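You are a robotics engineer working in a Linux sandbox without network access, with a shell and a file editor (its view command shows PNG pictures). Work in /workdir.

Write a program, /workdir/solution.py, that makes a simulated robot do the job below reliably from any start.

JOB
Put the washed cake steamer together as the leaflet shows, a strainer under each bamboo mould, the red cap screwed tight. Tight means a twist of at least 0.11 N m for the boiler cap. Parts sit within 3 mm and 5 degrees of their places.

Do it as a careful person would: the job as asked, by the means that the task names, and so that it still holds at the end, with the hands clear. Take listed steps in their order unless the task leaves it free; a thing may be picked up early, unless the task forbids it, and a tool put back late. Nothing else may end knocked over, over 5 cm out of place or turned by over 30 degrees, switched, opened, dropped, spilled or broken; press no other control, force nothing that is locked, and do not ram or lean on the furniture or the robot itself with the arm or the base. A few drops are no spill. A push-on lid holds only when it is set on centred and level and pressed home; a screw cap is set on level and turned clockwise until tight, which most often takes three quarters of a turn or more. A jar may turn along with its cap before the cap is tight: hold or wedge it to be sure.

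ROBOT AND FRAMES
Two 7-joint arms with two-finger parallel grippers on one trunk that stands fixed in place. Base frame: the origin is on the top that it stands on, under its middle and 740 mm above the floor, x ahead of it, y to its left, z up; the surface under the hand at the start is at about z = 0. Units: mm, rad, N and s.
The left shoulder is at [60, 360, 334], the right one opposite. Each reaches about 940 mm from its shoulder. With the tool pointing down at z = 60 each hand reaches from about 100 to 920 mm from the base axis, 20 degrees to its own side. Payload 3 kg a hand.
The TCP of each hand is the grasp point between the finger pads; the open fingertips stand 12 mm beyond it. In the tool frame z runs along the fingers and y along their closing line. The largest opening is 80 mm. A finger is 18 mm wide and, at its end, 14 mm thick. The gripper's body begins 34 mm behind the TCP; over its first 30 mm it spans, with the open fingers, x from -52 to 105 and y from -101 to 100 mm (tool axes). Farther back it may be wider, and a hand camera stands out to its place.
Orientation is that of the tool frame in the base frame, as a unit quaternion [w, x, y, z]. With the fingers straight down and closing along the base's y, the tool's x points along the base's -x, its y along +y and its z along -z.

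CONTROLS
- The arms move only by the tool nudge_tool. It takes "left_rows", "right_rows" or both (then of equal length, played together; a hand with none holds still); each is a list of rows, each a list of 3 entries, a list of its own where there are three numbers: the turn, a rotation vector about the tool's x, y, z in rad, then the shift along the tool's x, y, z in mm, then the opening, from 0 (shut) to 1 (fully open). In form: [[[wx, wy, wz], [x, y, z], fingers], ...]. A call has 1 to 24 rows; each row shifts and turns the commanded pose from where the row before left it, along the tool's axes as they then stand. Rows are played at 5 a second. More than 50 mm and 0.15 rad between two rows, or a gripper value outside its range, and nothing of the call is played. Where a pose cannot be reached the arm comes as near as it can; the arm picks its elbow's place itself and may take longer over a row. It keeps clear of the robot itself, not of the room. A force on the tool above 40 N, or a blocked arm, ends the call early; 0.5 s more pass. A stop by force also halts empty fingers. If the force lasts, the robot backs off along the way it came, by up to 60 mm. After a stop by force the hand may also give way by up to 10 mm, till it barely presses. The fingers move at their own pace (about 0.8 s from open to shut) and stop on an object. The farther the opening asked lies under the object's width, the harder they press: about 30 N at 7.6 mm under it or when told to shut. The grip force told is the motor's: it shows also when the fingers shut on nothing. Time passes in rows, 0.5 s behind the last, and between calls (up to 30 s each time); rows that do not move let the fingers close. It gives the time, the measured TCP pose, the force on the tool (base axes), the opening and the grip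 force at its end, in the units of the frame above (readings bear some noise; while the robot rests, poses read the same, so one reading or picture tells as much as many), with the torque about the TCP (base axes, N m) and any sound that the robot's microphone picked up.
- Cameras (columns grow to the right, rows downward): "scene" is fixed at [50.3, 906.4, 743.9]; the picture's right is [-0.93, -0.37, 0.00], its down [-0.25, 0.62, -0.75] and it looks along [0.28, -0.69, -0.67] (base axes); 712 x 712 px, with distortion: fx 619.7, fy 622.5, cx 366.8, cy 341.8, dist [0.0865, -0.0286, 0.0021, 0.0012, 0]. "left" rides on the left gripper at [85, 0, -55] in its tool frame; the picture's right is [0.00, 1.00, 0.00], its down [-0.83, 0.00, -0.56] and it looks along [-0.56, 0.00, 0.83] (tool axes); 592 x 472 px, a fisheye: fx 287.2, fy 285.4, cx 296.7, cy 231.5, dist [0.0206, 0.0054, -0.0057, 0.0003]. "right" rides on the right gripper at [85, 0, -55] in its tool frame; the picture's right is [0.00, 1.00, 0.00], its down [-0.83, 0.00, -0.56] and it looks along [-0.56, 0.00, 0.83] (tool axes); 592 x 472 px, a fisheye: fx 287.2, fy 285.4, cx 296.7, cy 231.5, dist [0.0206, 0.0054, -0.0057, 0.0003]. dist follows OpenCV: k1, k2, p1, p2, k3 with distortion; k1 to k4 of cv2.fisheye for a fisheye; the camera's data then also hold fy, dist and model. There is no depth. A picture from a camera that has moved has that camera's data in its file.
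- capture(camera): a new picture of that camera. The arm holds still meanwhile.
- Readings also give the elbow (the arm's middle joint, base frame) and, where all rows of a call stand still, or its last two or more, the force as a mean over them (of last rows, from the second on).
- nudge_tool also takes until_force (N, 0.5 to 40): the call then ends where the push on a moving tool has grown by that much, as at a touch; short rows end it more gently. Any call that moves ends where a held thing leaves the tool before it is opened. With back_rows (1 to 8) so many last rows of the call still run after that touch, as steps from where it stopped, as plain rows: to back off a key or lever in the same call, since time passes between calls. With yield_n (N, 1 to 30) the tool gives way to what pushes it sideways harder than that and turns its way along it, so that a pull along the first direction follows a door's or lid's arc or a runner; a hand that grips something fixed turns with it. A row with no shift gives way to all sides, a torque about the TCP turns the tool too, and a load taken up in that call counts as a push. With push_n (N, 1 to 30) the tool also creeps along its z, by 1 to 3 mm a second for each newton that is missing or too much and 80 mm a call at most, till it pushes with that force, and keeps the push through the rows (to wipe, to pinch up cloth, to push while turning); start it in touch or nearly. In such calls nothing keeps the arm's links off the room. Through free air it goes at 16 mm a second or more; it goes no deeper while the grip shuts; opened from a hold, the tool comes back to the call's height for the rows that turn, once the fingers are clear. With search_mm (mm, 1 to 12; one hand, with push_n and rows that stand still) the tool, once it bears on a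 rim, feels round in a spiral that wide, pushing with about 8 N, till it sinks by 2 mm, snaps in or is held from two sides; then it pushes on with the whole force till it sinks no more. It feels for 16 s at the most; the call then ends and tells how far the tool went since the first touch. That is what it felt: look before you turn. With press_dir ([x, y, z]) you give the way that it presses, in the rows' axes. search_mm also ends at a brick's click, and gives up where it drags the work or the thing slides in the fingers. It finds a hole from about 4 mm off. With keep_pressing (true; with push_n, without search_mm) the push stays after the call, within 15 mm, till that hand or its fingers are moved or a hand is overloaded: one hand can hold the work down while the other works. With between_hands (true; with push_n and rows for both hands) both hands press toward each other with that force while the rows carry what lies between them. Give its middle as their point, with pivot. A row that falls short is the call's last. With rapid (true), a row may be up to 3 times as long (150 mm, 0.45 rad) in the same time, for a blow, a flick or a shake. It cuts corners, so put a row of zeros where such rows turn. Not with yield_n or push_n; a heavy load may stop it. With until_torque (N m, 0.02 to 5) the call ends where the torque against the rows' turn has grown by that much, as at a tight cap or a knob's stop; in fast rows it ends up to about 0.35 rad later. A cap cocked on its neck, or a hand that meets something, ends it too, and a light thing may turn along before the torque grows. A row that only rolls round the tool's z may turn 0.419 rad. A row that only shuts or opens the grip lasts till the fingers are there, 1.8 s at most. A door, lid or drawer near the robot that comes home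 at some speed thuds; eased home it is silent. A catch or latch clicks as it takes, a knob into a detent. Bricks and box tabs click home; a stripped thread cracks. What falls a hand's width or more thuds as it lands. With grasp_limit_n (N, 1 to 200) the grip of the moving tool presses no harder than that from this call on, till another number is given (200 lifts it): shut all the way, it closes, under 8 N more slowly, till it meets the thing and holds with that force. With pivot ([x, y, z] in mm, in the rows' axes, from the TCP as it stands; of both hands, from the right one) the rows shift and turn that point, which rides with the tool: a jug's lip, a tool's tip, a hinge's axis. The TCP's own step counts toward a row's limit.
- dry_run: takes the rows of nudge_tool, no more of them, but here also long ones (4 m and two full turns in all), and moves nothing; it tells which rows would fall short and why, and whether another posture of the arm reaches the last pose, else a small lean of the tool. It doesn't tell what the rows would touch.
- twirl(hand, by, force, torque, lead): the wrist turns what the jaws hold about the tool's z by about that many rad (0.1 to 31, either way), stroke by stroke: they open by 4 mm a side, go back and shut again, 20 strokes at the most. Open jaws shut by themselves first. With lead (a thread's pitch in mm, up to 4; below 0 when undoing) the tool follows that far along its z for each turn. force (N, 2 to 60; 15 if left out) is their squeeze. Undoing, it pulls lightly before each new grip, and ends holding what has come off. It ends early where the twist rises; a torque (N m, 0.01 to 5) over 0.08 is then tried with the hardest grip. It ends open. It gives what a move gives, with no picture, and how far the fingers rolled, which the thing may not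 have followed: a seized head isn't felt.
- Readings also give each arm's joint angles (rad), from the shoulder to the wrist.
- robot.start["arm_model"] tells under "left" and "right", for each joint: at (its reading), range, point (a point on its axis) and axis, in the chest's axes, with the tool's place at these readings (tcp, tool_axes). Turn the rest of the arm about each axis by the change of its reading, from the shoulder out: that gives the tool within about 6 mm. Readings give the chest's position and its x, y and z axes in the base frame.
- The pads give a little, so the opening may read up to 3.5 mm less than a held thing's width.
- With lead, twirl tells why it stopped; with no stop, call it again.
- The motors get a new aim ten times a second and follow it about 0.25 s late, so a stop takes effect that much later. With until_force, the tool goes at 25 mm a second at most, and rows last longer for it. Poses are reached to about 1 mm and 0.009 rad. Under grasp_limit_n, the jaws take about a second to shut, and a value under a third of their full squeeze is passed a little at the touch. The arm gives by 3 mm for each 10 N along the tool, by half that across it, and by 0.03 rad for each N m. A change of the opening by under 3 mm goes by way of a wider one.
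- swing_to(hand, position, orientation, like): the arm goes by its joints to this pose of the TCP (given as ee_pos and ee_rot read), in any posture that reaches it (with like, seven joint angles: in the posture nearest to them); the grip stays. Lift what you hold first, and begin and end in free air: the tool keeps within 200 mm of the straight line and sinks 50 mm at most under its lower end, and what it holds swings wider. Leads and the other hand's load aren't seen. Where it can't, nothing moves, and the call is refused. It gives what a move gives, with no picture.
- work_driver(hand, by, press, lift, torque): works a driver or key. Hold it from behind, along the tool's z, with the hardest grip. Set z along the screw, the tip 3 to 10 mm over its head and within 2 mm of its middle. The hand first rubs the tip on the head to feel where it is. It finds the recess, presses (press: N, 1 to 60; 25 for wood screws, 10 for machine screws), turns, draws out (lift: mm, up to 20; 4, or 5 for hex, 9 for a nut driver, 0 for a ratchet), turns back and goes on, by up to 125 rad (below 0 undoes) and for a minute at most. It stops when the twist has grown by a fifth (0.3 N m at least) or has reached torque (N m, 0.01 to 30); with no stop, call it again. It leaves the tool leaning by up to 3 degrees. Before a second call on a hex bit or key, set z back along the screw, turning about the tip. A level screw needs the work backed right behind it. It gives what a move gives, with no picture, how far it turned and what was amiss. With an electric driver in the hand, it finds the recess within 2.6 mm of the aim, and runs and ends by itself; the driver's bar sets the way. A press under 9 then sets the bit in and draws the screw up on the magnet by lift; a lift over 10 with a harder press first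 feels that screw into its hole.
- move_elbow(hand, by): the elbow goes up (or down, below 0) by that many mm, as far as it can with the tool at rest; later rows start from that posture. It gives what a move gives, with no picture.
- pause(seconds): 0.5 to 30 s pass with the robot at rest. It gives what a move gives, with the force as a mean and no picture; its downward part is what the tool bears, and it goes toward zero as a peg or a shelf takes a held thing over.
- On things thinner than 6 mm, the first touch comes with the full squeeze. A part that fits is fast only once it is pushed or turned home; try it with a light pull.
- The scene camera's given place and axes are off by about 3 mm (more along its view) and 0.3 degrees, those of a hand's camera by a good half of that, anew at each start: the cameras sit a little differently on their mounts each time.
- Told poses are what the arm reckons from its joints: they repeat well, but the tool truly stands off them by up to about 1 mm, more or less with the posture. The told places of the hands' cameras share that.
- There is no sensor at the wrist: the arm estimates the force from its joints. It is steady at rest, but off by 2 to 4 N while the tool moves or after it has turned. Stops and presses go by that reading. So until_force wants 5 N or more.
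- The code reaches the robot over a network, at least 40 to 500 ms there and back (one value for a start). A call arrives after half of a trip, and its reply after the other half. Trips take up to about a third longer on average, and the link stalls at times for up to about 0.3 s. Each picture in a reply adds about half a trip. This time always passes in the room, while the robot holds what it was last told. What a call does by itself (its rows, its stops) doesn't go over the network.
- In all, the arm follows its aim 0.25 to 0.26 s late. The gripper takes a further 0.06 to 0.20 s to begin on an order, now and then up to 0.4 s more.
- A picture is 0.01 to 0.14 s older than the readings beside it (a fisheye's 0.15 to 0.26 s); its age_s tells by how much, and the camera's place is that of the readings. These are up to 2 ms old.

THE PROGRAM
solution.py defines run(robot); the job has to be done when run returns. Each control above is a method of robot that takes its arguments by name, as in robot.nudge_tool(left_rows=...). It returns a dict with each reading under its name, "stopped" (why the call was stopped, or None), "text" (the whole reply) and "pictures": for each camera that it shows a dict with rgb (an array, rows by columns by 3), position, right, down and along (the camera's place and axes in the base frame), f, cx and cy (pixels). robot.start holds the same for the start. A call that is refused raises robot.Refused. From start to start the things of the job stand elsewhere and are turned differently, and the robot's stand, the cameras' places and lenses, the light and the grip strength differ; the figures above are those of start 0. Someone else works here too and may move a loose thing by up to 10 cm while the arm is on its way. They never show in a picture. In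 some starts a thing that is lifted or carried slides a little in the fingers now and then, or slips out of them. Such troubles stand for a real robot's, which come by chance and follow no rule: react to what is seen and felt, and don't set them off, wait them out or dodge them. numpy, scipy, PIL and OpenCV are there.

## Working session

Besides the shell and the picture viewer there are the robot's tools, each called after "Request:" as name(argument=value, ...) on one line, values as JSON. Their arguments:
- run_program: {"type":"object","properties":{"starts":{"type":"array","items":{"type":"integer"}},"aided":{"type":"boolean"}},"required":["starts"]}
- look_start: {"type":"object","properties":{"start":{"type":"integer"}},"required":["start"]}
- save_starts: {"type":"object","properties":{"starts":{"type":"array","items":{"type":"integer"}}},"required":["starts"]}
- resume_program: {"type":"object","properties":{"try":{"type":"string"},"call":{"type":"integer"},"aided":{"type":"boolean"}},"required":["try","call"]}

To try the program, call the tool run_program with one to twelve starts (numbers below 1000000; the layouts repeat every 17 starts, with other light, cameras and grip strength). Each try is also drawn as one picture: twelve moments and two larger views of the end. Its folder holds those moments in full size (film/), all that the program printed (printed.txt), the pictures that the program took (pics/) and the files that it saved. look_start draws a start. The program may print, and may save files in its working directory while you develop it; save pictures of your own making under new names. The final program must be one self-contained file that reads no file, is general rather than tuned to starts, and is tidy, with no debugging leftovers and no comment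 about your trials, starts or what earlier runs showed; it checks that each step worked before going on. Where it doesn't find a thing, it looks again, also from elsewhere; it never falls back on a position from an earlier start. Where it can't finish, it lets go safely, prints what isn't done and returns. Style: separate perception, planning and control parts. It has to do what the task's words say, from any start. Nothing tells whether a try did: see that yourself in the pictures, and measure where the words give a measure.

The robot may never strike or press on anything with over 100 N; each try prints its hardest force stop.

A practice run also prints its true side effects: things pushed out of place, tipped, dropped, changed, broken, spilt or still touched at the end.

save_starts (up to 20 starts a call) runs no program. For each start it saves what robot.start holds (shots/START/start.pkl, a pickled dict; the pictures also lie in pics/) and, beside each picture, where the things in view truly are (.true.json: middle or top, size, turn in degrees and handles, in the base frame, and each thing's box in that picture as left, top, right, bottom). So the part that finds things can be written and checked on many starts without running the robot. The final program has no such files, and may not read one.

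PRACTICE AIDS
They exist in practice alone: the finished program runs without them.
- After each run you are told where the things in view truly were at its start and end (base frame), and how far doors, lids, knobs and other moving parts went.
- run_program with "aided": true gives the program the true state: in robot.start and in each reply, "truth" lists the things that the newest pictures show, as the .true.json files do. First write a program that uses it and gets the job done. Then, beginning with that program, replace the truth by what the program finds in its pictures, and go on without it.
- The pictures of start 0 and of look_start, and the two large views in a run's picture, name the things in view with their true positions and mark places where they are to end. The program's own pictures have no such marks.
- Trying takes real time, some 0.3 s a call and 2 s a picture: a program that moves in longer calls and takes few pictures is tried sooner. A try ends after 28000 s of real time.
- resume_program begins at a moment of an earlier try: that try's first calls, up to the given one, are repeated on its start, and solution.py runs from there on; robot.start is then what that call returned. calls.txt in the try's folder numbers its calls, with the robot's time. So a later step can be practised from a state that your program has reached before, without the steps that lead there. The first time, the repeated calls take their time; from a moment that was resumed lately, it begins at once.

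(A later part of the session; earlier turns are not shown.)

```bash
cd /workdir && sed 's/head pan, tilt: \[[^]]*\]//' runs/014_start53/trace.txt | cut -c1-200 | sed -n 151,420p | grep -v "go/travel\|rest/travel\|captu\|dry_r"
```

```text
      in_hand nozzle plate [408.9 250.  108.9] lean 0.2 moved [-0.1  0.2 -0.1] e0.76 c0.95 v0.64 s0.84 err [-0.1 -0.  -1.1] (true tilt 0)
      in_hand nozzle plate [408.9 250.  108.9] lean 0.2 moved [-0.1  0.2  1.9] e0.76 c0.95 v0.64 s0.84 err [-0.1 -0.  -1.1] (true tilt 0)
      in_hand nozzle plate [335.9 -38.7 146.8] lean 0.2 moved [ 1.  -0.4  0.3] e0.75 c0.95 v0.64 s0.83 err [ 0.9 -0.8 -0.2] (true tilt 0)
      in_hand nozzle plate [335.9 -38.7 146.8] lean 0.3 moved [ 1.  -0.4  2.3] e0.75 c0.95 v0.64 s0.83 err [ 0.9 -0.8 -0.2] (true tilt 0)
  #103 t346 fit_on/enter/move nudge r 1 rows  [334.0, -37.4, 180.8] w27.3 F[-1.6, 0.3, -3.7] 
      in_hand nozzle plate [335.3 -38.3 146. ] lean 0.3 moved [ 0.4  0.1 -0. ] e0.75 c0.95 v0.65 s0.83 err [ 1.3 -0.4 -1. ] (true tilt 0)
      in_hand nozzle plate [335.3 -38.3 146. ] lean 0.2 moved [0.4 0.1 2. ] e0.75 c0.95 v0.65 s0.83 err [ 1.3 -0.4 -1. ] (true tilt 0)
  #105 t350 fit_on/enter/move nudge r 10 rows {'until_force': 10} [333.9, -37.9, 140.8] w27.3 F[0.1, -0.1, -2.6] 
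      in_hand nozzle plate [334.9 -39.2 106.3] lean 0.2 moved [-0.3 -0.4  0.3] e0.75 c0.95 v0.64 s0.83 err [ 0.9 -1.2 -0.7] (true tilt 0)
      in_hand nozzle plate [334.9 -39.2 106.3] lean 0.2 moved [-0.3 -0.4  2.2] e0.75 c0.95 v0.64 s0.83 err [ 0.9 -1.2 -0.7] (true tilt 0)
  #107 t352 do/fit_on/move nudge r 2 rows {'until_force': 10} [334.0, -38.0, 134.8] w27.3 F[-0.5, 2.3, -2.2] 
  #108 t354 do/fit_on/move nudge r 8 rows {'until_force': 6} [334.4, -37.8, 124.5] w27.3 F[0.4, -2.8, -2.2]  | stopped in row 7 (right hand): the force on the tool changed by as much as was asked; the
  #109 t355 do/fit_on/move nudge r 5 rows  [334.1, -37.7, 141.1] w27.3 F[0.7, -2.1, -3.7] 
      in_hand nozzle plate [334.9 -38.1 106.3] lean 2.0 moved [-0.2  0.9 -0.3] e0.75 c0.95 v0.64 s0.83 err [ 1.  -0.9 -0.7] (true tilt 2)
      in_hand nozzle plate [334.9 -38.1 106.3] lean 2.1 moved [-0.2  0.9  1.6] e0.75 c0.95 v0.64 s0.83 err [ 1.  -0.9 -0.8] (true tilt 2)
  #111 t358 do/fit_on/move nudge r 2 rows {'until_force': 10} [334.4, -37.3, 135.5] w27.3 F[-0.4, 2.4, -0.7] 
  #112 t360 do/fit_on/move nudge r 8 rows {'until_force': 6} [334.2, -37.7, 124.3] w27.3 F[-0.3, -2.2, -4.2]  | stopped in row 7 (right hand): the force on the tool changed by as much as was asked; th
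  #113 t362 do/fit_on/move nudge r 5 rows  [334.4, -37.5, 140.8] w27.3 F[-0.1, -1.8, -4.8] 
      in_hand nozzle plate [335.1 -37.7 106.1] lean 1.9 moved [-0.1  1.4  0.1] e0.76 c0.95 v0.64 s0.84 err [ 1.1 -0.4 -0.9] (true tilt 2)
      in_hand nozzle plate [335.1 -37.5 106. ] lean 2.1 moved [-0.   1.6  2. ] e0.76 c0.95 v0.64 s0.84 err [ 1.3 -0.3 -1. ] (true tilt 2)
  #115 t364 do/fit_on/move nudge r 2 rows {'until_force': 10} [334.7, -37.0, 135.3] w27.3 F[1.5, 0.3, -0.1] 
  #116 t366 do/fit_on/move nudge r 8 rows {'until_force': 6} [334.6, -37.7, 123.9] w27.3 F[0.3, 0.0, -2.4]  | stopped in row 7 (right hand): the force on the tool changed by as much as was asked; the 
  #117 t367 fit_on/release/set_fingers nudge r 1 rows  [335.2, -36.8, 124.3] w54.3 F[0.4, 0.1, 0.8] 
  #118 t368 fit_on/release/move nudge r 4 rows  [334.6, -37.5, 181.5] w54.3 F[-0.6, 0.6, 0.2] 
  #120 t370 release/back_out/move nudge r 1 rows  [335.7, -38.3, 182.4] w54.3 F[-0.2, 1.2, 0.3] 
      locate nozzle plate [335.6 -40.8  86.1] lean 0.2 moved [ 0.3 -1.7 -3.1] e0.83 c0.92 v0.99 s0.87 err [ 0.6 -0.9 -0.9] (true tilt 0)
      SITS nozzle plate [ 0.6 -2.2 -0.4] lean 0.2
  #122 t373 do/take/set_fingers nudge r 1 rows  [335.7, -38.4, 182.1] w45.3 F[-0.7, 0.4, -0.7] 
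      locate strainer [229.7 208.5   3.5] lean 0.1 moved [ 2.1 -0.8 -0.3] e0.86 c0.81 v1.00 s0.84 err [ 1.7 -0.5 -1. ] (true tilt 0)
      strangers strainer [144.1 223.1   0.8] lean 0.3 moved [-3.6  0.6  0.8] e0.45 c0.45 v1.00 s0.45 err [31.1 -8.9  0.3] (true tilt 0)
  #126 t387 take/enter/move nudge r 5 rows  [229.7, 208.2, 64.7] w45.3 F[-1.0, 0.4, -0.6] 
  #127 t389 take/enter/move nudge r 2 rows  [229.6, 208.3, 45.5] w45.3 F[-1.4, 0.9, 1.1] 
      locate strainer [230.1 209.1   3.7] lean 0.1 moved [0.4 0.6 0.2] e0.84 c0.89 v1.00 s0.86 err [ 2.1  0.1 -0.8] (true tilt 0)
  #129 t392 do/take/move nudge r 7 rows {'until_force': 10} [230.0, 208.8, 20.2] w45.3 F[-0.3, 1.6, 0.6] 
  #130 t393 take/grip/set_fingers nudge r 1 rows  [230.0, 208.7, 20.3] w30.7 F[0.5, 0.8, 0.4] 
  #131 t395 take/back_out/move nudge r 5 rows  [229.2, 208.2, 65.3] w30.7 F[-0.6, -0.9, -1.3] 
  #132 t397 take/back_out/move nudge r 7 rows  [234.3, 202.1, 126.0] w30.7 F[-0.1, 0.8, -0.3] 
      in_hand strainer [234.7 202.6 109.3] lean 0.2 moved [ 0.3  0.1 -0.1] e0.68 c0.89 v0.89 s0.76 err [ 2.8 -0.4 -0.2] (true tilt 0)
      in_hand strainer [234.7 202.6 109.3] lean 0.2 moved [0.3 0.1 1.9] e0.68 c0.89 v0.89 s0.77 err [ 2.8 -0.4 -0.2] (true tilt 0)
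      in_hand strainer [276.1  36.  159.3] lean 0.3 moved [-0.2  0.5 -0.3] e0.74 c0.86 v0.90 s0.79 err [ 2.1 -1.1 -0.2] (true tilt 0)
      in_hand strainer [276.   36.1 159.3] lean 0.4 moved [-0.3  0.6  1.7] e0.75 c0.86 v0.90 s0.79 err [ 2.  -1.  -0.2] (true tilt 0)
      locate_seat nozzle_shape [294.6  17.8  86. ] yaw 0.0 moved [ 0.4  0.1 -0.3] e0.89 c0.91 v1.00 s0.90
  #136 t402 fit_on/enter/move nudge r 2 rows  [293.8, 17.1, 175.6] w30.7 F[-0.1, 0.2, 0.2] 
      in_hand strainer [294.2  17.7 159. ] lean 0.3 moved [-0.2 -0.   0.3] e0.75 c0.86 v0.89 s0.79 err [ 1.1 -0.3 -0.5] (true tilt 1)
      in_hand strainer [294.2  17.7 159. ] lean 0.3 moved [-0.2  0.   2.3] e0.75 c0.86 v0.89 s0.79 err [ 1.1 -0.2 -0.5] (true tilt 1)
      locate_seat nozzle_shape [294.5  17.8  86. ] yaw 0.0 moved [-0.   0.1  0. ] e0.89 c0.95 v1.00 s0.92
  #138 t406 fit_on/enter/move nudge r 9 rows {'until_force': 10} [294.0, 17.0, 140.6] w30.7 F[-0.9, 0.9, -0.9] 
      in_hand strainer [294.2  17.6 124.1] lean 0.2 moved [-0.1 -0.   0.1] e0.73 c0.86 v0.89 s0.78 err [ 1.2 -0.4 -0.4] (true tilt 1)
      in_hand strainer [294.2  17.6 124. ] lean 0.2 moved [-0.1 -0.   2.1] e0.73 c0.86 v0.89 s0.78 err [ 1.2 -0.4 -0.5] (true tilt 1)
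      locate_seat nozzle_shape [294.5  17.9  86. ] yaw 0.0 moved [-0.1  0.  -0. ] e0.83 c0.83 v0.57 s0.83
  #140 t409 do/fit_on/move nudge r 2 rows {'until_force': 10} [294.0, 16.9, 135.3] w30.7 F[-0.3, 0.3, -0.9] 
  #141 t411 do/fit_on/move nudge r 10 rows {'until_force': 6} [294.3, 17.1, 116.4] w30.6 F[1.5, -0.2, 1.7]  | stopped in row 10 (right hand): the force on the tool changed by as much as was asked; the
  #142 t412 fit_on/release/set_fingers nudge r 1 rows  [294.3, 17.1, 116.4] w44.5 F[1.2, -0.1, 1.8] 
  #143 t414 fit_on/release/move nudge r 4 rows  [294.7, 16.1, 175.9] w44.5 F[1.2, 0.1, 0.2] 
  #145 t416 release/back_out/move nudge r 2 rows  [276.1, 34.6, 175.7] w44.5 F[0.8, 0.0, 0.4] 
      locate strainer [294.   18.6  98.6] lean 0.8 moved [-0.6  0.9 -1.3] e0.85 c0.89 v1.00 s0.87 err [ 1.   0.5 -1.9] (true tilt 0)
      SITS strainer [-0.5  0.7 -0.4] lean 0.8
      locate strainer [154.9  36.   -0.3] lean 0.1 moved [ 1.9  0.7 -0.4] e0.75 c0.81 v1.00 s0.77 err [ 0.9  1.  -0.8] (true tilt 0)
  #150 t431 take/enter/move nudge r 5 rows  [155.0, 35.6, 61.4] w44.5 F[1.0, -0.5, 1.6] 
  #151 t432 take/enter/move nudge r 2 rows  [154.8, 35.7, 42.9] w44.5 F[1.7, -0.1, 1.1] 
      locate strainer [154.7  35.8  -0.7] lean 0.0 moved [-0.3 -0.2 -0.4] e0.69 c0.88 v1.00 s0.77 err [ 0.7  0.8 -1.2] (true tilt 0)
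  #153 t436 do/take/move nudge r 7 rows {'until_force': 10} [154.9, 36.5, 16.8] w44.5 F[0.9, 0.5, -0.2] 
  #154 t437 take/grip/set_fingers nudge r 1 rows  [155.0, 36.3, 16.4] w31.4 F[2.3, 0.2, 0.1] 
  #155 t439 take/back_out/move nudge r 5 rows  [155.6, 35.8, 61.9] w31.4 F[1.0, -0.7, -1.3] 
  #156 t441 take/back_out/move nudge r 7 rows  [165.3, 38.6, 122.5] w31.4 F[-0.6, 0.7, -0.3] 
      in_hand strainer [165.2  38.4 105.5] lean 0.0 moved [0.3 0.3 0.1] e0.70 c0.86 v0.92 s0.76 err [ 1.2  0.4 -1. ] (true tilt 0)
      in_hand strainer [165.3  38.5 105.5] lean 0.0 moved [0.3 0.4 2.1] e0.70 c0.86 v0.92 s0.77 err [ 1.3  0.5 -1. ] (true tilt 0)
      in_hand strainer [358.3   1.9 159.6] lean 0.1 moved [0.6 0.6 0.3] e0.62 c0.86 v0.91 s0.72 err [2.3 0.9 0.1] (true tilt 0)
      in_hand strainer [358.5   2.1 159.7] lean 0.1 moved [0.8 0.8 2.4] e0.63 c0.86 v0.90 s0.72 err [2.5 1.1 0.2] (true tilt 0)
      locate_seat nozzle_shape [378.5  18.3  86.2] yaw 0.0 moved [ 0.3  1.5 -0.1] e0.80 c0.91 v1.00 s0.84
  #161 t449 fit_on/enter/move nudge r 2 rows  [378.0, 17.9, 175.8] w31.4 F[0.8, -0.8, 1.1] 
      in_hand strainer [378.6  18.  159.2] lean 0.1 moved [ 0.1 -0.2  0.1] e0.65 c0.86 v0.90 s0.73 err [ 2.6  1.  -0.3] (true tilt 0)
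      in_hand strainer [378.6  18.  159.1] lean 0.1 moved [ 0.1 -0.3  2.1] e0.65 c0.86 v0.90 s0.73 err [ 2.5  1.  -0.4] (true tilt 0)
      locate_seat nozzle_shape [378.5  18.2  86. ] yaw 0.0 moved [-0.  -0.1 -0.2] e0.78 c0.95 v1.00 s0.85
  #163 t453 fit_on/enter/move nudge r 9 rows {'until_force': 10} [377.5, 17.3, 140.4] w31.4 F[-1.0, -0.4, -0.2] 
      in_hand strainer [378.2  17.6 123.8] lean 0.1 moved [0.1 0.2 0.1] e0.70 c0.85 v0.90 s0.76 err [2.1 1.6 0.3] (true tilt 0)
      in_hand strainer [378.2  17.6 123.8] lean 0.2 moved [0.1 0.2 2.1] e0.70 c0.85 v0.90 s0.76 err [2.2 1.6 0.3] (true tilt 0)
      locate_seat nozzle_shape [378.4  18.2  86. ] yaw -0.0 moved [-0.1  0.1 -0. ] e0.71 c0.71 v0.72 s0.71
  #165 t455 do/fit_on/move nudge r 2 rows {'until_force': 10} [377.3, 16.9, 135.1] w31.4 F[-0.2, -0.4, -1.9] 
  #166 t458 do/fit_on/move nudge r 10 rows {'until_force': 6} [376.9, 17.6, 116.5] w31.4 F[-0.5, 0.2, 1.9]  | stopped in row 9 (right hand): the force on the tool changed by as much as was asked; the 
  #167 t459 fit_on/release/set_fingers nudge r 1 rows  [376.9, 17.6, 116.4] w45.3 F[0.2, -0.1, 1.6] 
  #168 t461 fit_on/release/move nudge r 4 rows  [377.3, 17.1, 175.6] w45.3 F[-0.2, 0.5, -0.2] 
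  #170 t462 release/back_out/move nudge r 2 rows  [357.5, 0.9, 176.3] w45.3 F[-0.4, 0.3, 0.7] 
      locate strainer [377.1  17.3  99.2] lean 0.2 moved [-0.4 -0.6 -0.8] e0.66 c0.89 v1.00 s0.75 err [ 1.1  0.3 -1.3] (true tilt 0)
      SITS strainer [-1.3 -1.   0.2] lean 0.2
      locate strainer [149.1 -24.5   0.1] lean 0.0 moved [ 1.  -0.6  0.1] e0.64 c0.84 v1.00 s0.72 err [ 0.1 -0.5 -0.4] (true tilt 0)
  #176 t482 take/enter/move nudge r 5 rows  [149.2, -24.8, 62.9] w45.3 F[1.5, -1.4, 3.5] 
  #177 t483 take/enter/move nudge r 2 rows  [149.3, -24.5, 43.8] w45.3 F[0.7, -1.2, 2.1] 
      locate strainer [149.  -24.7   0.4] lean 0.0 moved [-0.1 -0.2  0.3] e0.73 c0.90 v1.00 s0.80 err [ 0.  -0.7 -0.1] (true tilt 0)
  #179 t486 do/take/move nudge r 7 rows {'until_force': 10} [149.1, -25.1, 18.2] w45.3 F[0.2, 0.5, 0.1] 
  #180 t488 take/grip/set_fingers nudge r 1 rows  [148.6, -25.0, 18.3] w31.2 F[0.4, 1.5, 0.8] 
  #181 t490 take/back_out/move nudge r 5 rows  [149.1, -24.3, 62.9] w31.2 F[0.8, 1.1, -0.7] 
  #182 t492 take/back_out/move nudge r 7 rows  [167.2, -26.7, 122.1] w31.2 F[0.2, 0.2, -0.8] 
      in_hand strainer [168.2 -26.6 103.8] lean 0.1 moved [ 0.6 -0.2 -0.4] e0.71 c0.91 v0.93 s0.79 err [ 0.1 -0.6 -0.7] (true tilt 0)
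      in_hand strainer [168.3 -26.4 103.5] lean 0.2 moved [ 0.8 -0.   1.3] e0.70 c0.91 v0.94 s0.78 err [ 0.3 -0.4 -1. ] (true tilt 0)
      in_hand strainer [298.1 -62.5 159. ] lean 0.3 moved [ 0.  -0.9  0.2] e0.65 c0.90 v0.93 s0.75 err [ 1.1 -1.5  0.5] (true tilt 0)
      in_hand strainer [298.1 -62.4 158.8] lean 0.3 moved [ 0.  -0.7  2. ] e0.63 c0.90 v0.93 s0.74 err [ 1.1 -1.3  0.3] (true tilt 0)
      locate_seat nozzle_shape [291.9 -99.   85.8] yaw 0.0 moved [-1.  -0.6 -0.1] e0.91 c0.91 v1.00 s0.91
  #186 t498 fit_on/enter/move nudge r 3 rows  [291.3, -98.4, 176.7] w31.2 F[-0.3, 1.6, -0.6] 
      in_hand strainer [292.  -98.5 158.6] lean 0.2 moved [ 0.1  0.1 -0. ] e0.60 c0.90 v0.93 s0.72 err [ 1.  -0.5  0.1] (true tilt 0)
      in_hand strainer [292.  -98.3 158.3] lean 0.2 moved [0.1 0.3 1.7] e0.61 c0.90 v0.93 s0.72 err [ 1.  -0.3 -0.2] (true tilt 0)
      locate_seat nozzle_shape [292.  -98.6  85.6] yaw 0.0 moved [ 0.   0.4 -0.2] e0.75 c0.91 v0.95 s0.81
  #188 t502 fit_on/enter/move nudge r 9 rows {'until_force': 10} [291.5, -99.2, 141.7] w31.2 F[-1.1, -1.4, -0.4] 
      in_hand strainer [292.4 -99.5 124. ] lean 0.1 moved [ 0.2 -0.2  0.5] e0.61 c0.90 v0.93 s0.72 err [ 0.4 -1.5  0.5] (true tilt 0)
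      in_hand strainer [292.4 -99.3 123.9] lean 0.2 moved [ 0.2 -0.1  2.3] e0.61 c0.90 v0.94 s0.73 err [ 0.4 -1.3  0.4] (true tilt 0)
      locate_seat nozzle_shape [292.3 -98.7  85.6] yaw -0.0 moved [ 0.3 -0.1  0. ] e0.73 c0.73 v0.31 s0.66
  #190 t504 do/fit_on/move nudge r 2 rows {'until_force': 10} [291.7, -99.0, 135.2] w31.2 F[-0.6, 0.9, 1.7] 
  #191 t506 do/fit_on/move nudge r 10 rows {'until_force': 6} [291.6, -98.4, 118.1] w31.2 F[0.0, -0.6, -1.4]  | stopped in row 9 (right hand): the force on the tool changed by as much as was asked; th
  #192 t508 fit_on/release/set_fingers nudge r 1 rows  [291.6, -98.4, 118.0] w45.2 F[0.1, -0.2, -1.6] 
  #193 t509 fit_on/release/move nudge r 4 rows  [291.5, -97.9, 176.5] w45.2 F[-0.4, -0.6, -2.9] 
  #195 t511 release/back_out/move nudge r 3 rows  [297.3, -61.5, 177.1] w45.2 F[-0.7, -1.3, -1.5] 
      locate strainer [292.8 -97.9 100.2] lean 1.2 moved [ 0.3  0.8 -0.3] e0.83 c0.89 v1.00 s0.85 err [ 0.7 -1.1 -0.3] (true tilt 0)
      SITS strainer [0.5 0.8 1.5] lean 1.2
      locate strainer [115.4 232.   -0.1] lean 0.5 moved [ 2.6 -0.6 -0.3] e0.78 c0.78 v1.00 s0.78 err [ 2.4 -0.  -0.6] (true tilt 0)
  #200 t528 take/enter/move nudge r 6 rows  [158.8, 206.7, 61.5] w45.2 F[0.5, -0.5, -2.2] 
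  #201 t530 take/enter/move nudge r 2 rows  [142.3, 216.1, 42.6] w45.2 F[1.1, -1.3, -2.6] 
      locate strainer [115.1 232.3  -0.8] lean 0.5 moved [-0.2  0.3 -0.7] e0.57 c0.57 v1.00 s0.57 err [ 2.1  0.2 -1.3] (true tilt 0)
  #203 t533 do/take/move nudge r 10 rows {'until_force': 10} [119.5, 229.8, 16.5] w45.2 F[0.2, -1.1, -0.2] 
  #204 t535 take/grip/set_fingers nudge r 1 rows  [119.5, 229.9, 16.5] w30.6 F[-0.5, -0.5, -0.1] 
  #205 t537 take/back_out/move nudge r 7 rows  [158.8, 206.2, 61.8] w30.6 F[-0.7, 1.3, 0.6] 
  #206 t540 take/back_out/move nudge r 9 rows  [185.2, 160.8, 123.0] w30.6 F[0.5, 1.2, -0.7] 
      in_hand strainer [181.1 163.6 105.4] lean 0.3 moved [ 0.2  0.3 -0.3] e0.57 c0.57 v0.90 s0.57 err [ 1.1 -0.5 -1.1] (true tilt 0)
      in_hand strainer [180.8 163.8 105.3] lean 0.4 moved [-0.   0.5  1.6] e0.57 c0.57 v0.93 s0.57 err [ 0.8 -0.3 -1.2] (true tilt 0)
      in_hand strainer [ 353.1 -106.   159.3] lean 0.1 moved [0.4 0.5 0.1] e0.68 c0.68 v0.90 s0.68 err [ 1.1  1.  -1.2] (true tilt 0)
      in_hand strainer [ 353.3 -106.   159.4] lean 0.2 moved [0.6 0.5 2.1] e0.67 c0.67 v0.90 s0.67 err [ 1.3  1.1 -1.1] (true tilt 0)
      locate_seat nozzle_shape [376.8 -98.3  85.7] yaw 0.0 moved [-0.1  1.  -0.2] e0.81 c0.91 v1.00 s0.85
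  #211 t547 fit_on/enter/move nudge r 2 rows  [381.4, -97.6, 176.6] w30.6 F[0.2, -1.0, -0.2] 
      in_hand strainer [377.2 -99.  158.5] lean 0.2 moved [ 0.2 -0.7 -0.6] e0.62 c0.62 v0.89 s0.62 err [ 1.2  0.1 -1. ] (true tilt 0)
      in_hand strainer [376.9 -99.1 158.5] lean 0.2 moved [ 0.  -0.8  1.4] e0.63 c0.63 v0.89 s0.63 err [ 0.9 -0.  -1. ] (true tilt 0)
      locate_seat nozzle_shape [376.6 -98.5  85.2] yaw -0.0 moved [-0.2 -0.2 -0.5] e0.80 c0.95 v1.00 s0.86
  #213 t551 fit_on/enter/move nudge r 9 rows {'until_force': 10} [380.5, -97.5, 141.8] w30.6 F[-0.9, 0.6, -0.2] 
      in_hand strainer [376.4 -98.5 124.6] lean 0.1 moved [0.1 0.4 0.9] e0.58 c0.58 v0.90 s0.58 err [ 1.4  0.5 -0.9] (true tilt 0)
      in_hand strainer [376.6 -98.5 124.7] lean 0.1 moved [0.3 0.4 2.9] e0.60 c0.60 v0.89 s0.60 err [ 1.6  0.5 -0.8] (true tilt 0)
      locate_seat nozzle_shape [376.9 -98.5  85.7] yaw 0.0 moved [0.3 0.  0.5] e0.76 c0.77 v1.00 s0.76
  #215 t553 do/fit_on/move nudge r 2 rows {'until_force': 10} [380.7, -97.7, 134.7] w30.6 F[1.0, 0.6, 0.2] 
  #216 t556 do/fit_on/move nudge r 10 rows {'until_force': 6} [380.6, -97.6, 116.9] w30.6 F[0.7, 0.1, -0.4]  | stopped in row 9 (right hand): the force on the tool changed by as much as was asked; the
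  #217 t557 fit_on/release/set_fingers nudge r 1 rows  [380.6, -97.6, 116.8] w44.5 F[0.5, -0.4, -1.6] 
  #218 t559 fit_on/release/move nudge r 4 rows  [380.9, -97.8, 176.3] w44.5 F[1.0, -0.1, -0.8] 
  #220 t561 release/back_out/move nudge r 2 rows  [358.1, -104.5, 175.6] w44.5 F[-0.7, 1.7, -0.2] 
      locate strainer [374.7 -99.3  98.2] lean 0.0 moved [-1.8 -0.7 -1.5] e0.56 c0.84 v1.00 s0.67 err [-0.3 -0.3 -2.3] (true tilt 0)
      SITS strainer [-2.2 -0.8 -0.4] lean 0.0
  #222 t564 do/take/set_fingers nudge r 1 rows  [358.0, -104.6, 176.4] w57.6 F[0.2, 1.7, -1.7] 
      locate mould [ 447.4 -531.9    3.9] lean 0.5 moved [-0.   0.9  0.3] e0.79 c0.97 v1.00 s0.86 err [ 0.3  1.4 -0.6] (true tilt 0)
  #226 t574 take/enter/move nudge r 4 rows  [447.2, -531.6, 104.2] w57.6 F[2.2, -0.9, 2.5] 
  #227 t575 take/enter/move nudge r 1 rows  [446.8, -531.3, 103.1] w57.6 F[3.0, -2.6, 2.0] 
      locate mould [ 447.1 -531.6    4. ] lean 0.3 moved [-0.3  0.3  0.1] e0.83 c0.92 v1.00 s0.86 err [ 0.1  1.6 -0.5] (true tilt 0)
  #229 t579 do/take/move nudge r 12 rows {'until_force': 10} [447.3, -530.8, 59.0] w57.6 F[-0.5, 0.4, 0.4] 
  #230 t581 take/grip/set_fingers nudge r 1 rows  [447.3, -530.7, 59.1] w44.5 F[-0.6, 0.3, 1.2] 
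  #231 t582 take/back_out/move nudge r 5 rows  [447.6, -530.6, 104.5] w44.5 F[0.1, 1.3, 0.7] 
  #232 t584 take/back_out/move nudge r 6 rows  [447.0, -532.1, 164.1] w44.5 F[-0.6, 1.2, 0.3] 
      in_hand mould [ 447.6 -532.7  108.3] lean 0.1 moved [ 0.9  0.4 -0.8] e0.79 c0.74 v0.86 s0.77 err [-0.3  1.3 -0.2] (true tilt 0)
      in_hand mould [ 447.1 -533.6  105.5] lean 2.4 moved [ 0.4 -0.6 -1.5] e0.69 c0.92 v0.89 s0.78 err [-0.6 -1.1 -3. ] (true tilt 0)
      in_hand mould [286.   42.1 159. ] lean 0.1 moved [ 1.2  1.3 -0. ] e0.83 c0.73 v0.86 s0.79 err [ 0.9  0.2 -0.5] (true tilt 0)
      in_hand mould [285.8  43.6 156.7] lean 1.4 moved [ 1.   2.8 -0.4] e0.67 c0.90 v0.88 s0.76 err [ 0.3  0.8 -2.8] (true tilt 0)
      locate_seat strainer [293.6  17.7  99. ] lean 0.3 moved [-0.6  0.1 -0.3] e0.87 c0.86 v1.00 s0.87 err [ 0.6 -0.4 -1.5] (true tilt 0)
  #237 t592 fit_on/enter/move nudge r 2 rows  [293.2, 16.2, 214.5] w44.5 F[-4.6, 2.9, -2.5] 
      in_hand mould [293.7  18.  158.4] lean 0.1 moved [ 0.2  0.2 -0.2] e0.83 c0.75 v0.86 s0.80 err [ 1.7 -0.1 -1.1] (true tilt 0)
      in_hand mould [293.7  18.  158.4] lean 0.1 moved [0.2 0.2 1.7] e0.83 c0.75 v0.86 s0.80 err [ 1.7 -0.1 -1.1] (true tilt 0)
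      locate_seat strainer [293.6  17.9  98.6] lean 0.5 moved [ 0.1  0.2 -0.4] e0.87 c0.81 v0.72 s0.84 err [ 0.7 -0.2 -1.9] (true tilt 0)
  #239 t596 fit_on/enter/move nudge r 8 rows {'until_force': 10} [293.3, 16.2, 183.8] w44.5 F[-1.1, -0.6, -1.8] 
      in_hand mould [293.3  18.2 128.1] lean 0.1 moved [-0.4  0.3  0.4] e0.82 c0.73 v0.85 s0.78 err [ 1.3  0.2 -0.4] (true tilt 0)
      in_hand mould [293.3  18.3 128.1] lean 0.1 moved [-0.5  0.3  2.4] e0.82 c0.73 v0.85 s0.78 err [ 1.3  0.2 -0.4] (true tilt 0)
      locate_seat strainer [293.6  18.   98.6] lean 0.1 moved [-0.1  0.1 -0. ] e0.93 c0.93 v0.18 s0.73 err [ 0.6  0.  -1.9] (true tilt 0)
  #241 t598 do/fit_on/move nudge r 2 rows {'until_force': 10} [293.1, 15.6, 177.7] w44.5 F[-0.5, 0.8, 0.4] 
  #242 t602 do/fit_on/move nudge r 12 rows {'until_force': 6} [293.2, 16.0, 155.1] w44.5 F[0.9, 1.2, 0.4]  | stopped in row 12 (right hand): the force on the tool changed by as much as was asked; the 
  #243 t603 fit_on/release/set_fingers nudge r 1 rows  [293.2, 16.0, 155.0] w58.5 F[0.7, 1.2, -0.3] 
  #244 t604 fit_on/release/move nudge r 4 rows  [293.2, 16.2, 215.2] w58.5 F[0.3, -1.1, 0.0] 
  #246 t606 release/back_out/move nudge r 2 rows  [285.2, 39.9, 214.6] w58.5 F[-0.2, 0.9, 0.8] 
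      locate mould [293.   18.3  98.7] lean 0.7 moved [-0.2  0.2 -0.7] e0.92 c0.70 v1.00 s0.83 err [ 1.3 -0.1 -1.8] (true tilt 0)
      SITS mould [-0.5  0.2  0.1] lean 0.7
      locate mould [ 385.3 -437.6    4.2] lean 0.6 moved [-0.6  0.4  0.1] e0.87 c0.91 v1.00 s0.88 err [-0.1  0.3 -0.3] (true tilt 0)
  #251 t616 take/enter/move nudge r 4 rows  [384.7, -437.5, 104.3] w58.5 F[2.0, -0.9, 2.4] 
  #252 t618 take/enter/move nudge r 1 rows  [385.1, -437.9, 103.0] w58.5 F[2.4, -1.5, 1.4] 
      locate mould [ 385.1 -437.7    4.1] lean 0.5 moved [-0.2 -0.1 -0.1] e0.84 c0.95 v1.00 s0.89 err [-0.2  0.1 -0.4] (true tilt 0)
  #254 t621 do/take/move nudge r 12 rows {'until_force': 10} [384.8, -438.1, 58.3] w58.5 F[0.2, 1.3, -1.0] 
  #255 t624 take/grip/set_fingers nudge r 1 rows  [384.9, -438.1, 58.2] w43.8 F[-0.5, 0.9, -0.2] 
  #256 t625 take/back_out/move nudge r 5 rows  [384.8, -437.0, 103.7] w43.8 F[1.5, 0.5, -1.6] 
  #257 t627 take/back_out/move nudge r 6 rows  [385.4, -438.0, 163.9] w43.8 F[1.0, -0.7, -2.2] 
      in_hand mould [ 385.5 -437.3  109.1] lean 0.4 moved [-0.2  0.4 -0.7] e0.83 c0.81 v0.82 s0.82 err [-0.6  0.5 -0.4] (true tilt 0)
      in_hand mould [ 385.5 -437.3  109. ] lean 0.3 moved [-0.2  0.4  1.1] e0.83 c0.81 v0.82 s0.82 err [-0.5  0.5 -0.5] (true tilt 0)
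      in_hand mould [407.1   4.3 158.7] lean 0.3 moved [ 0.9 -1.  -0.2] e0.82 c0.80 v0.83 s0.81 err [ 1.1 -0.5 -0.8] (true tilt 0)
      in_hand mould [407.4   4.1 155.8] lean 1.9 moved [ 1.2 -1.2 -1.1] e0.75 c0.96 v0.86 s0.84 err [ 2.6 -1.2 -3.8] (true tilt 0)
      locate_seat strainer [376.4  16.7  99.2] lean 0.4 moved [-1.8  0.  -0.1] e0.91 c0.87 v1.00 s0.89 err [ 0.3 -0.2 -1.3] (true tilt 0)
  #261 t634 fit_on/enter/move nudge r 3 rows  [375.4, 17.0, 213.6] w43.7 F[1.1, -0.3, 0.2] 
      in_hand mould [376.1  17.3 159.1] lean 0.3 moved [-0.5  0.5  0.5] e0.77 c0.79 v0.84 s0.78 err [ 1.1  0.1 -1.4] (true tilt 0)
      in_hand mould [376.1  17.3 156.6] lean 1.9 moved [-0.5  0.5  0. ] e0.73 c0.96 v0.86 s0.82 err [ 2.2 -0.4 -3.9] (true tilt 0)
      locate_seat strainer [376.4  17.5  99.1] lean 0.1 moved [ 0.   0.8 -0.1] e0.61 c0.81 v0.55 s0.69 err [ 0.4  0.5 -1.4] (true tilt 0)
  #263 t637 fit_on/enter/move nudge r 8 rows {'until_force': 10} [374.3, 18.5, 185.2] w43.7 F[-0.2, -0.3, -2.6] 
      in_hand mould [377.5  17.7 127.2] lean 0.5 moved [ 0.6 -0.2 -1.1] e0.72 c0.96 v0.86 s0.81 err [ 2.1 -0.4 -3.3] (true tilt 2)
      in_hand mould [377.8  17.3 126.9] lean 0.5 moved [ 1.  -0.6  0.6] e0.72 c0.95 v0.86 s0.82 err [ 2.5 -0.7 -3.6] (true tilt 2)
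      locate_seat strainer [376.1  17.3  99.1] lean 0.1 moved [-0.3 -0.2  0. ] e0.56 c0.56 v0.16 s0.43 err [ 0.1  0.3 -1.4] (true tilt 0)
  #265 t640 do/fit_on/move nudge r 2 rows {'until_force': 10} [373.4, 19.0, 179.7] w43.7 F[-0.2, 1.7, -0.9] 
  #266 t643 do/fit_on/move nudge r 12 rows {'until_force': 6} [373.6, 18.5, 154.6] w43.7 F[-1.2, -2.4, 0.6]  | stopped in row 12 (right hand): the force on the tool changed by as much as was asked; th
```

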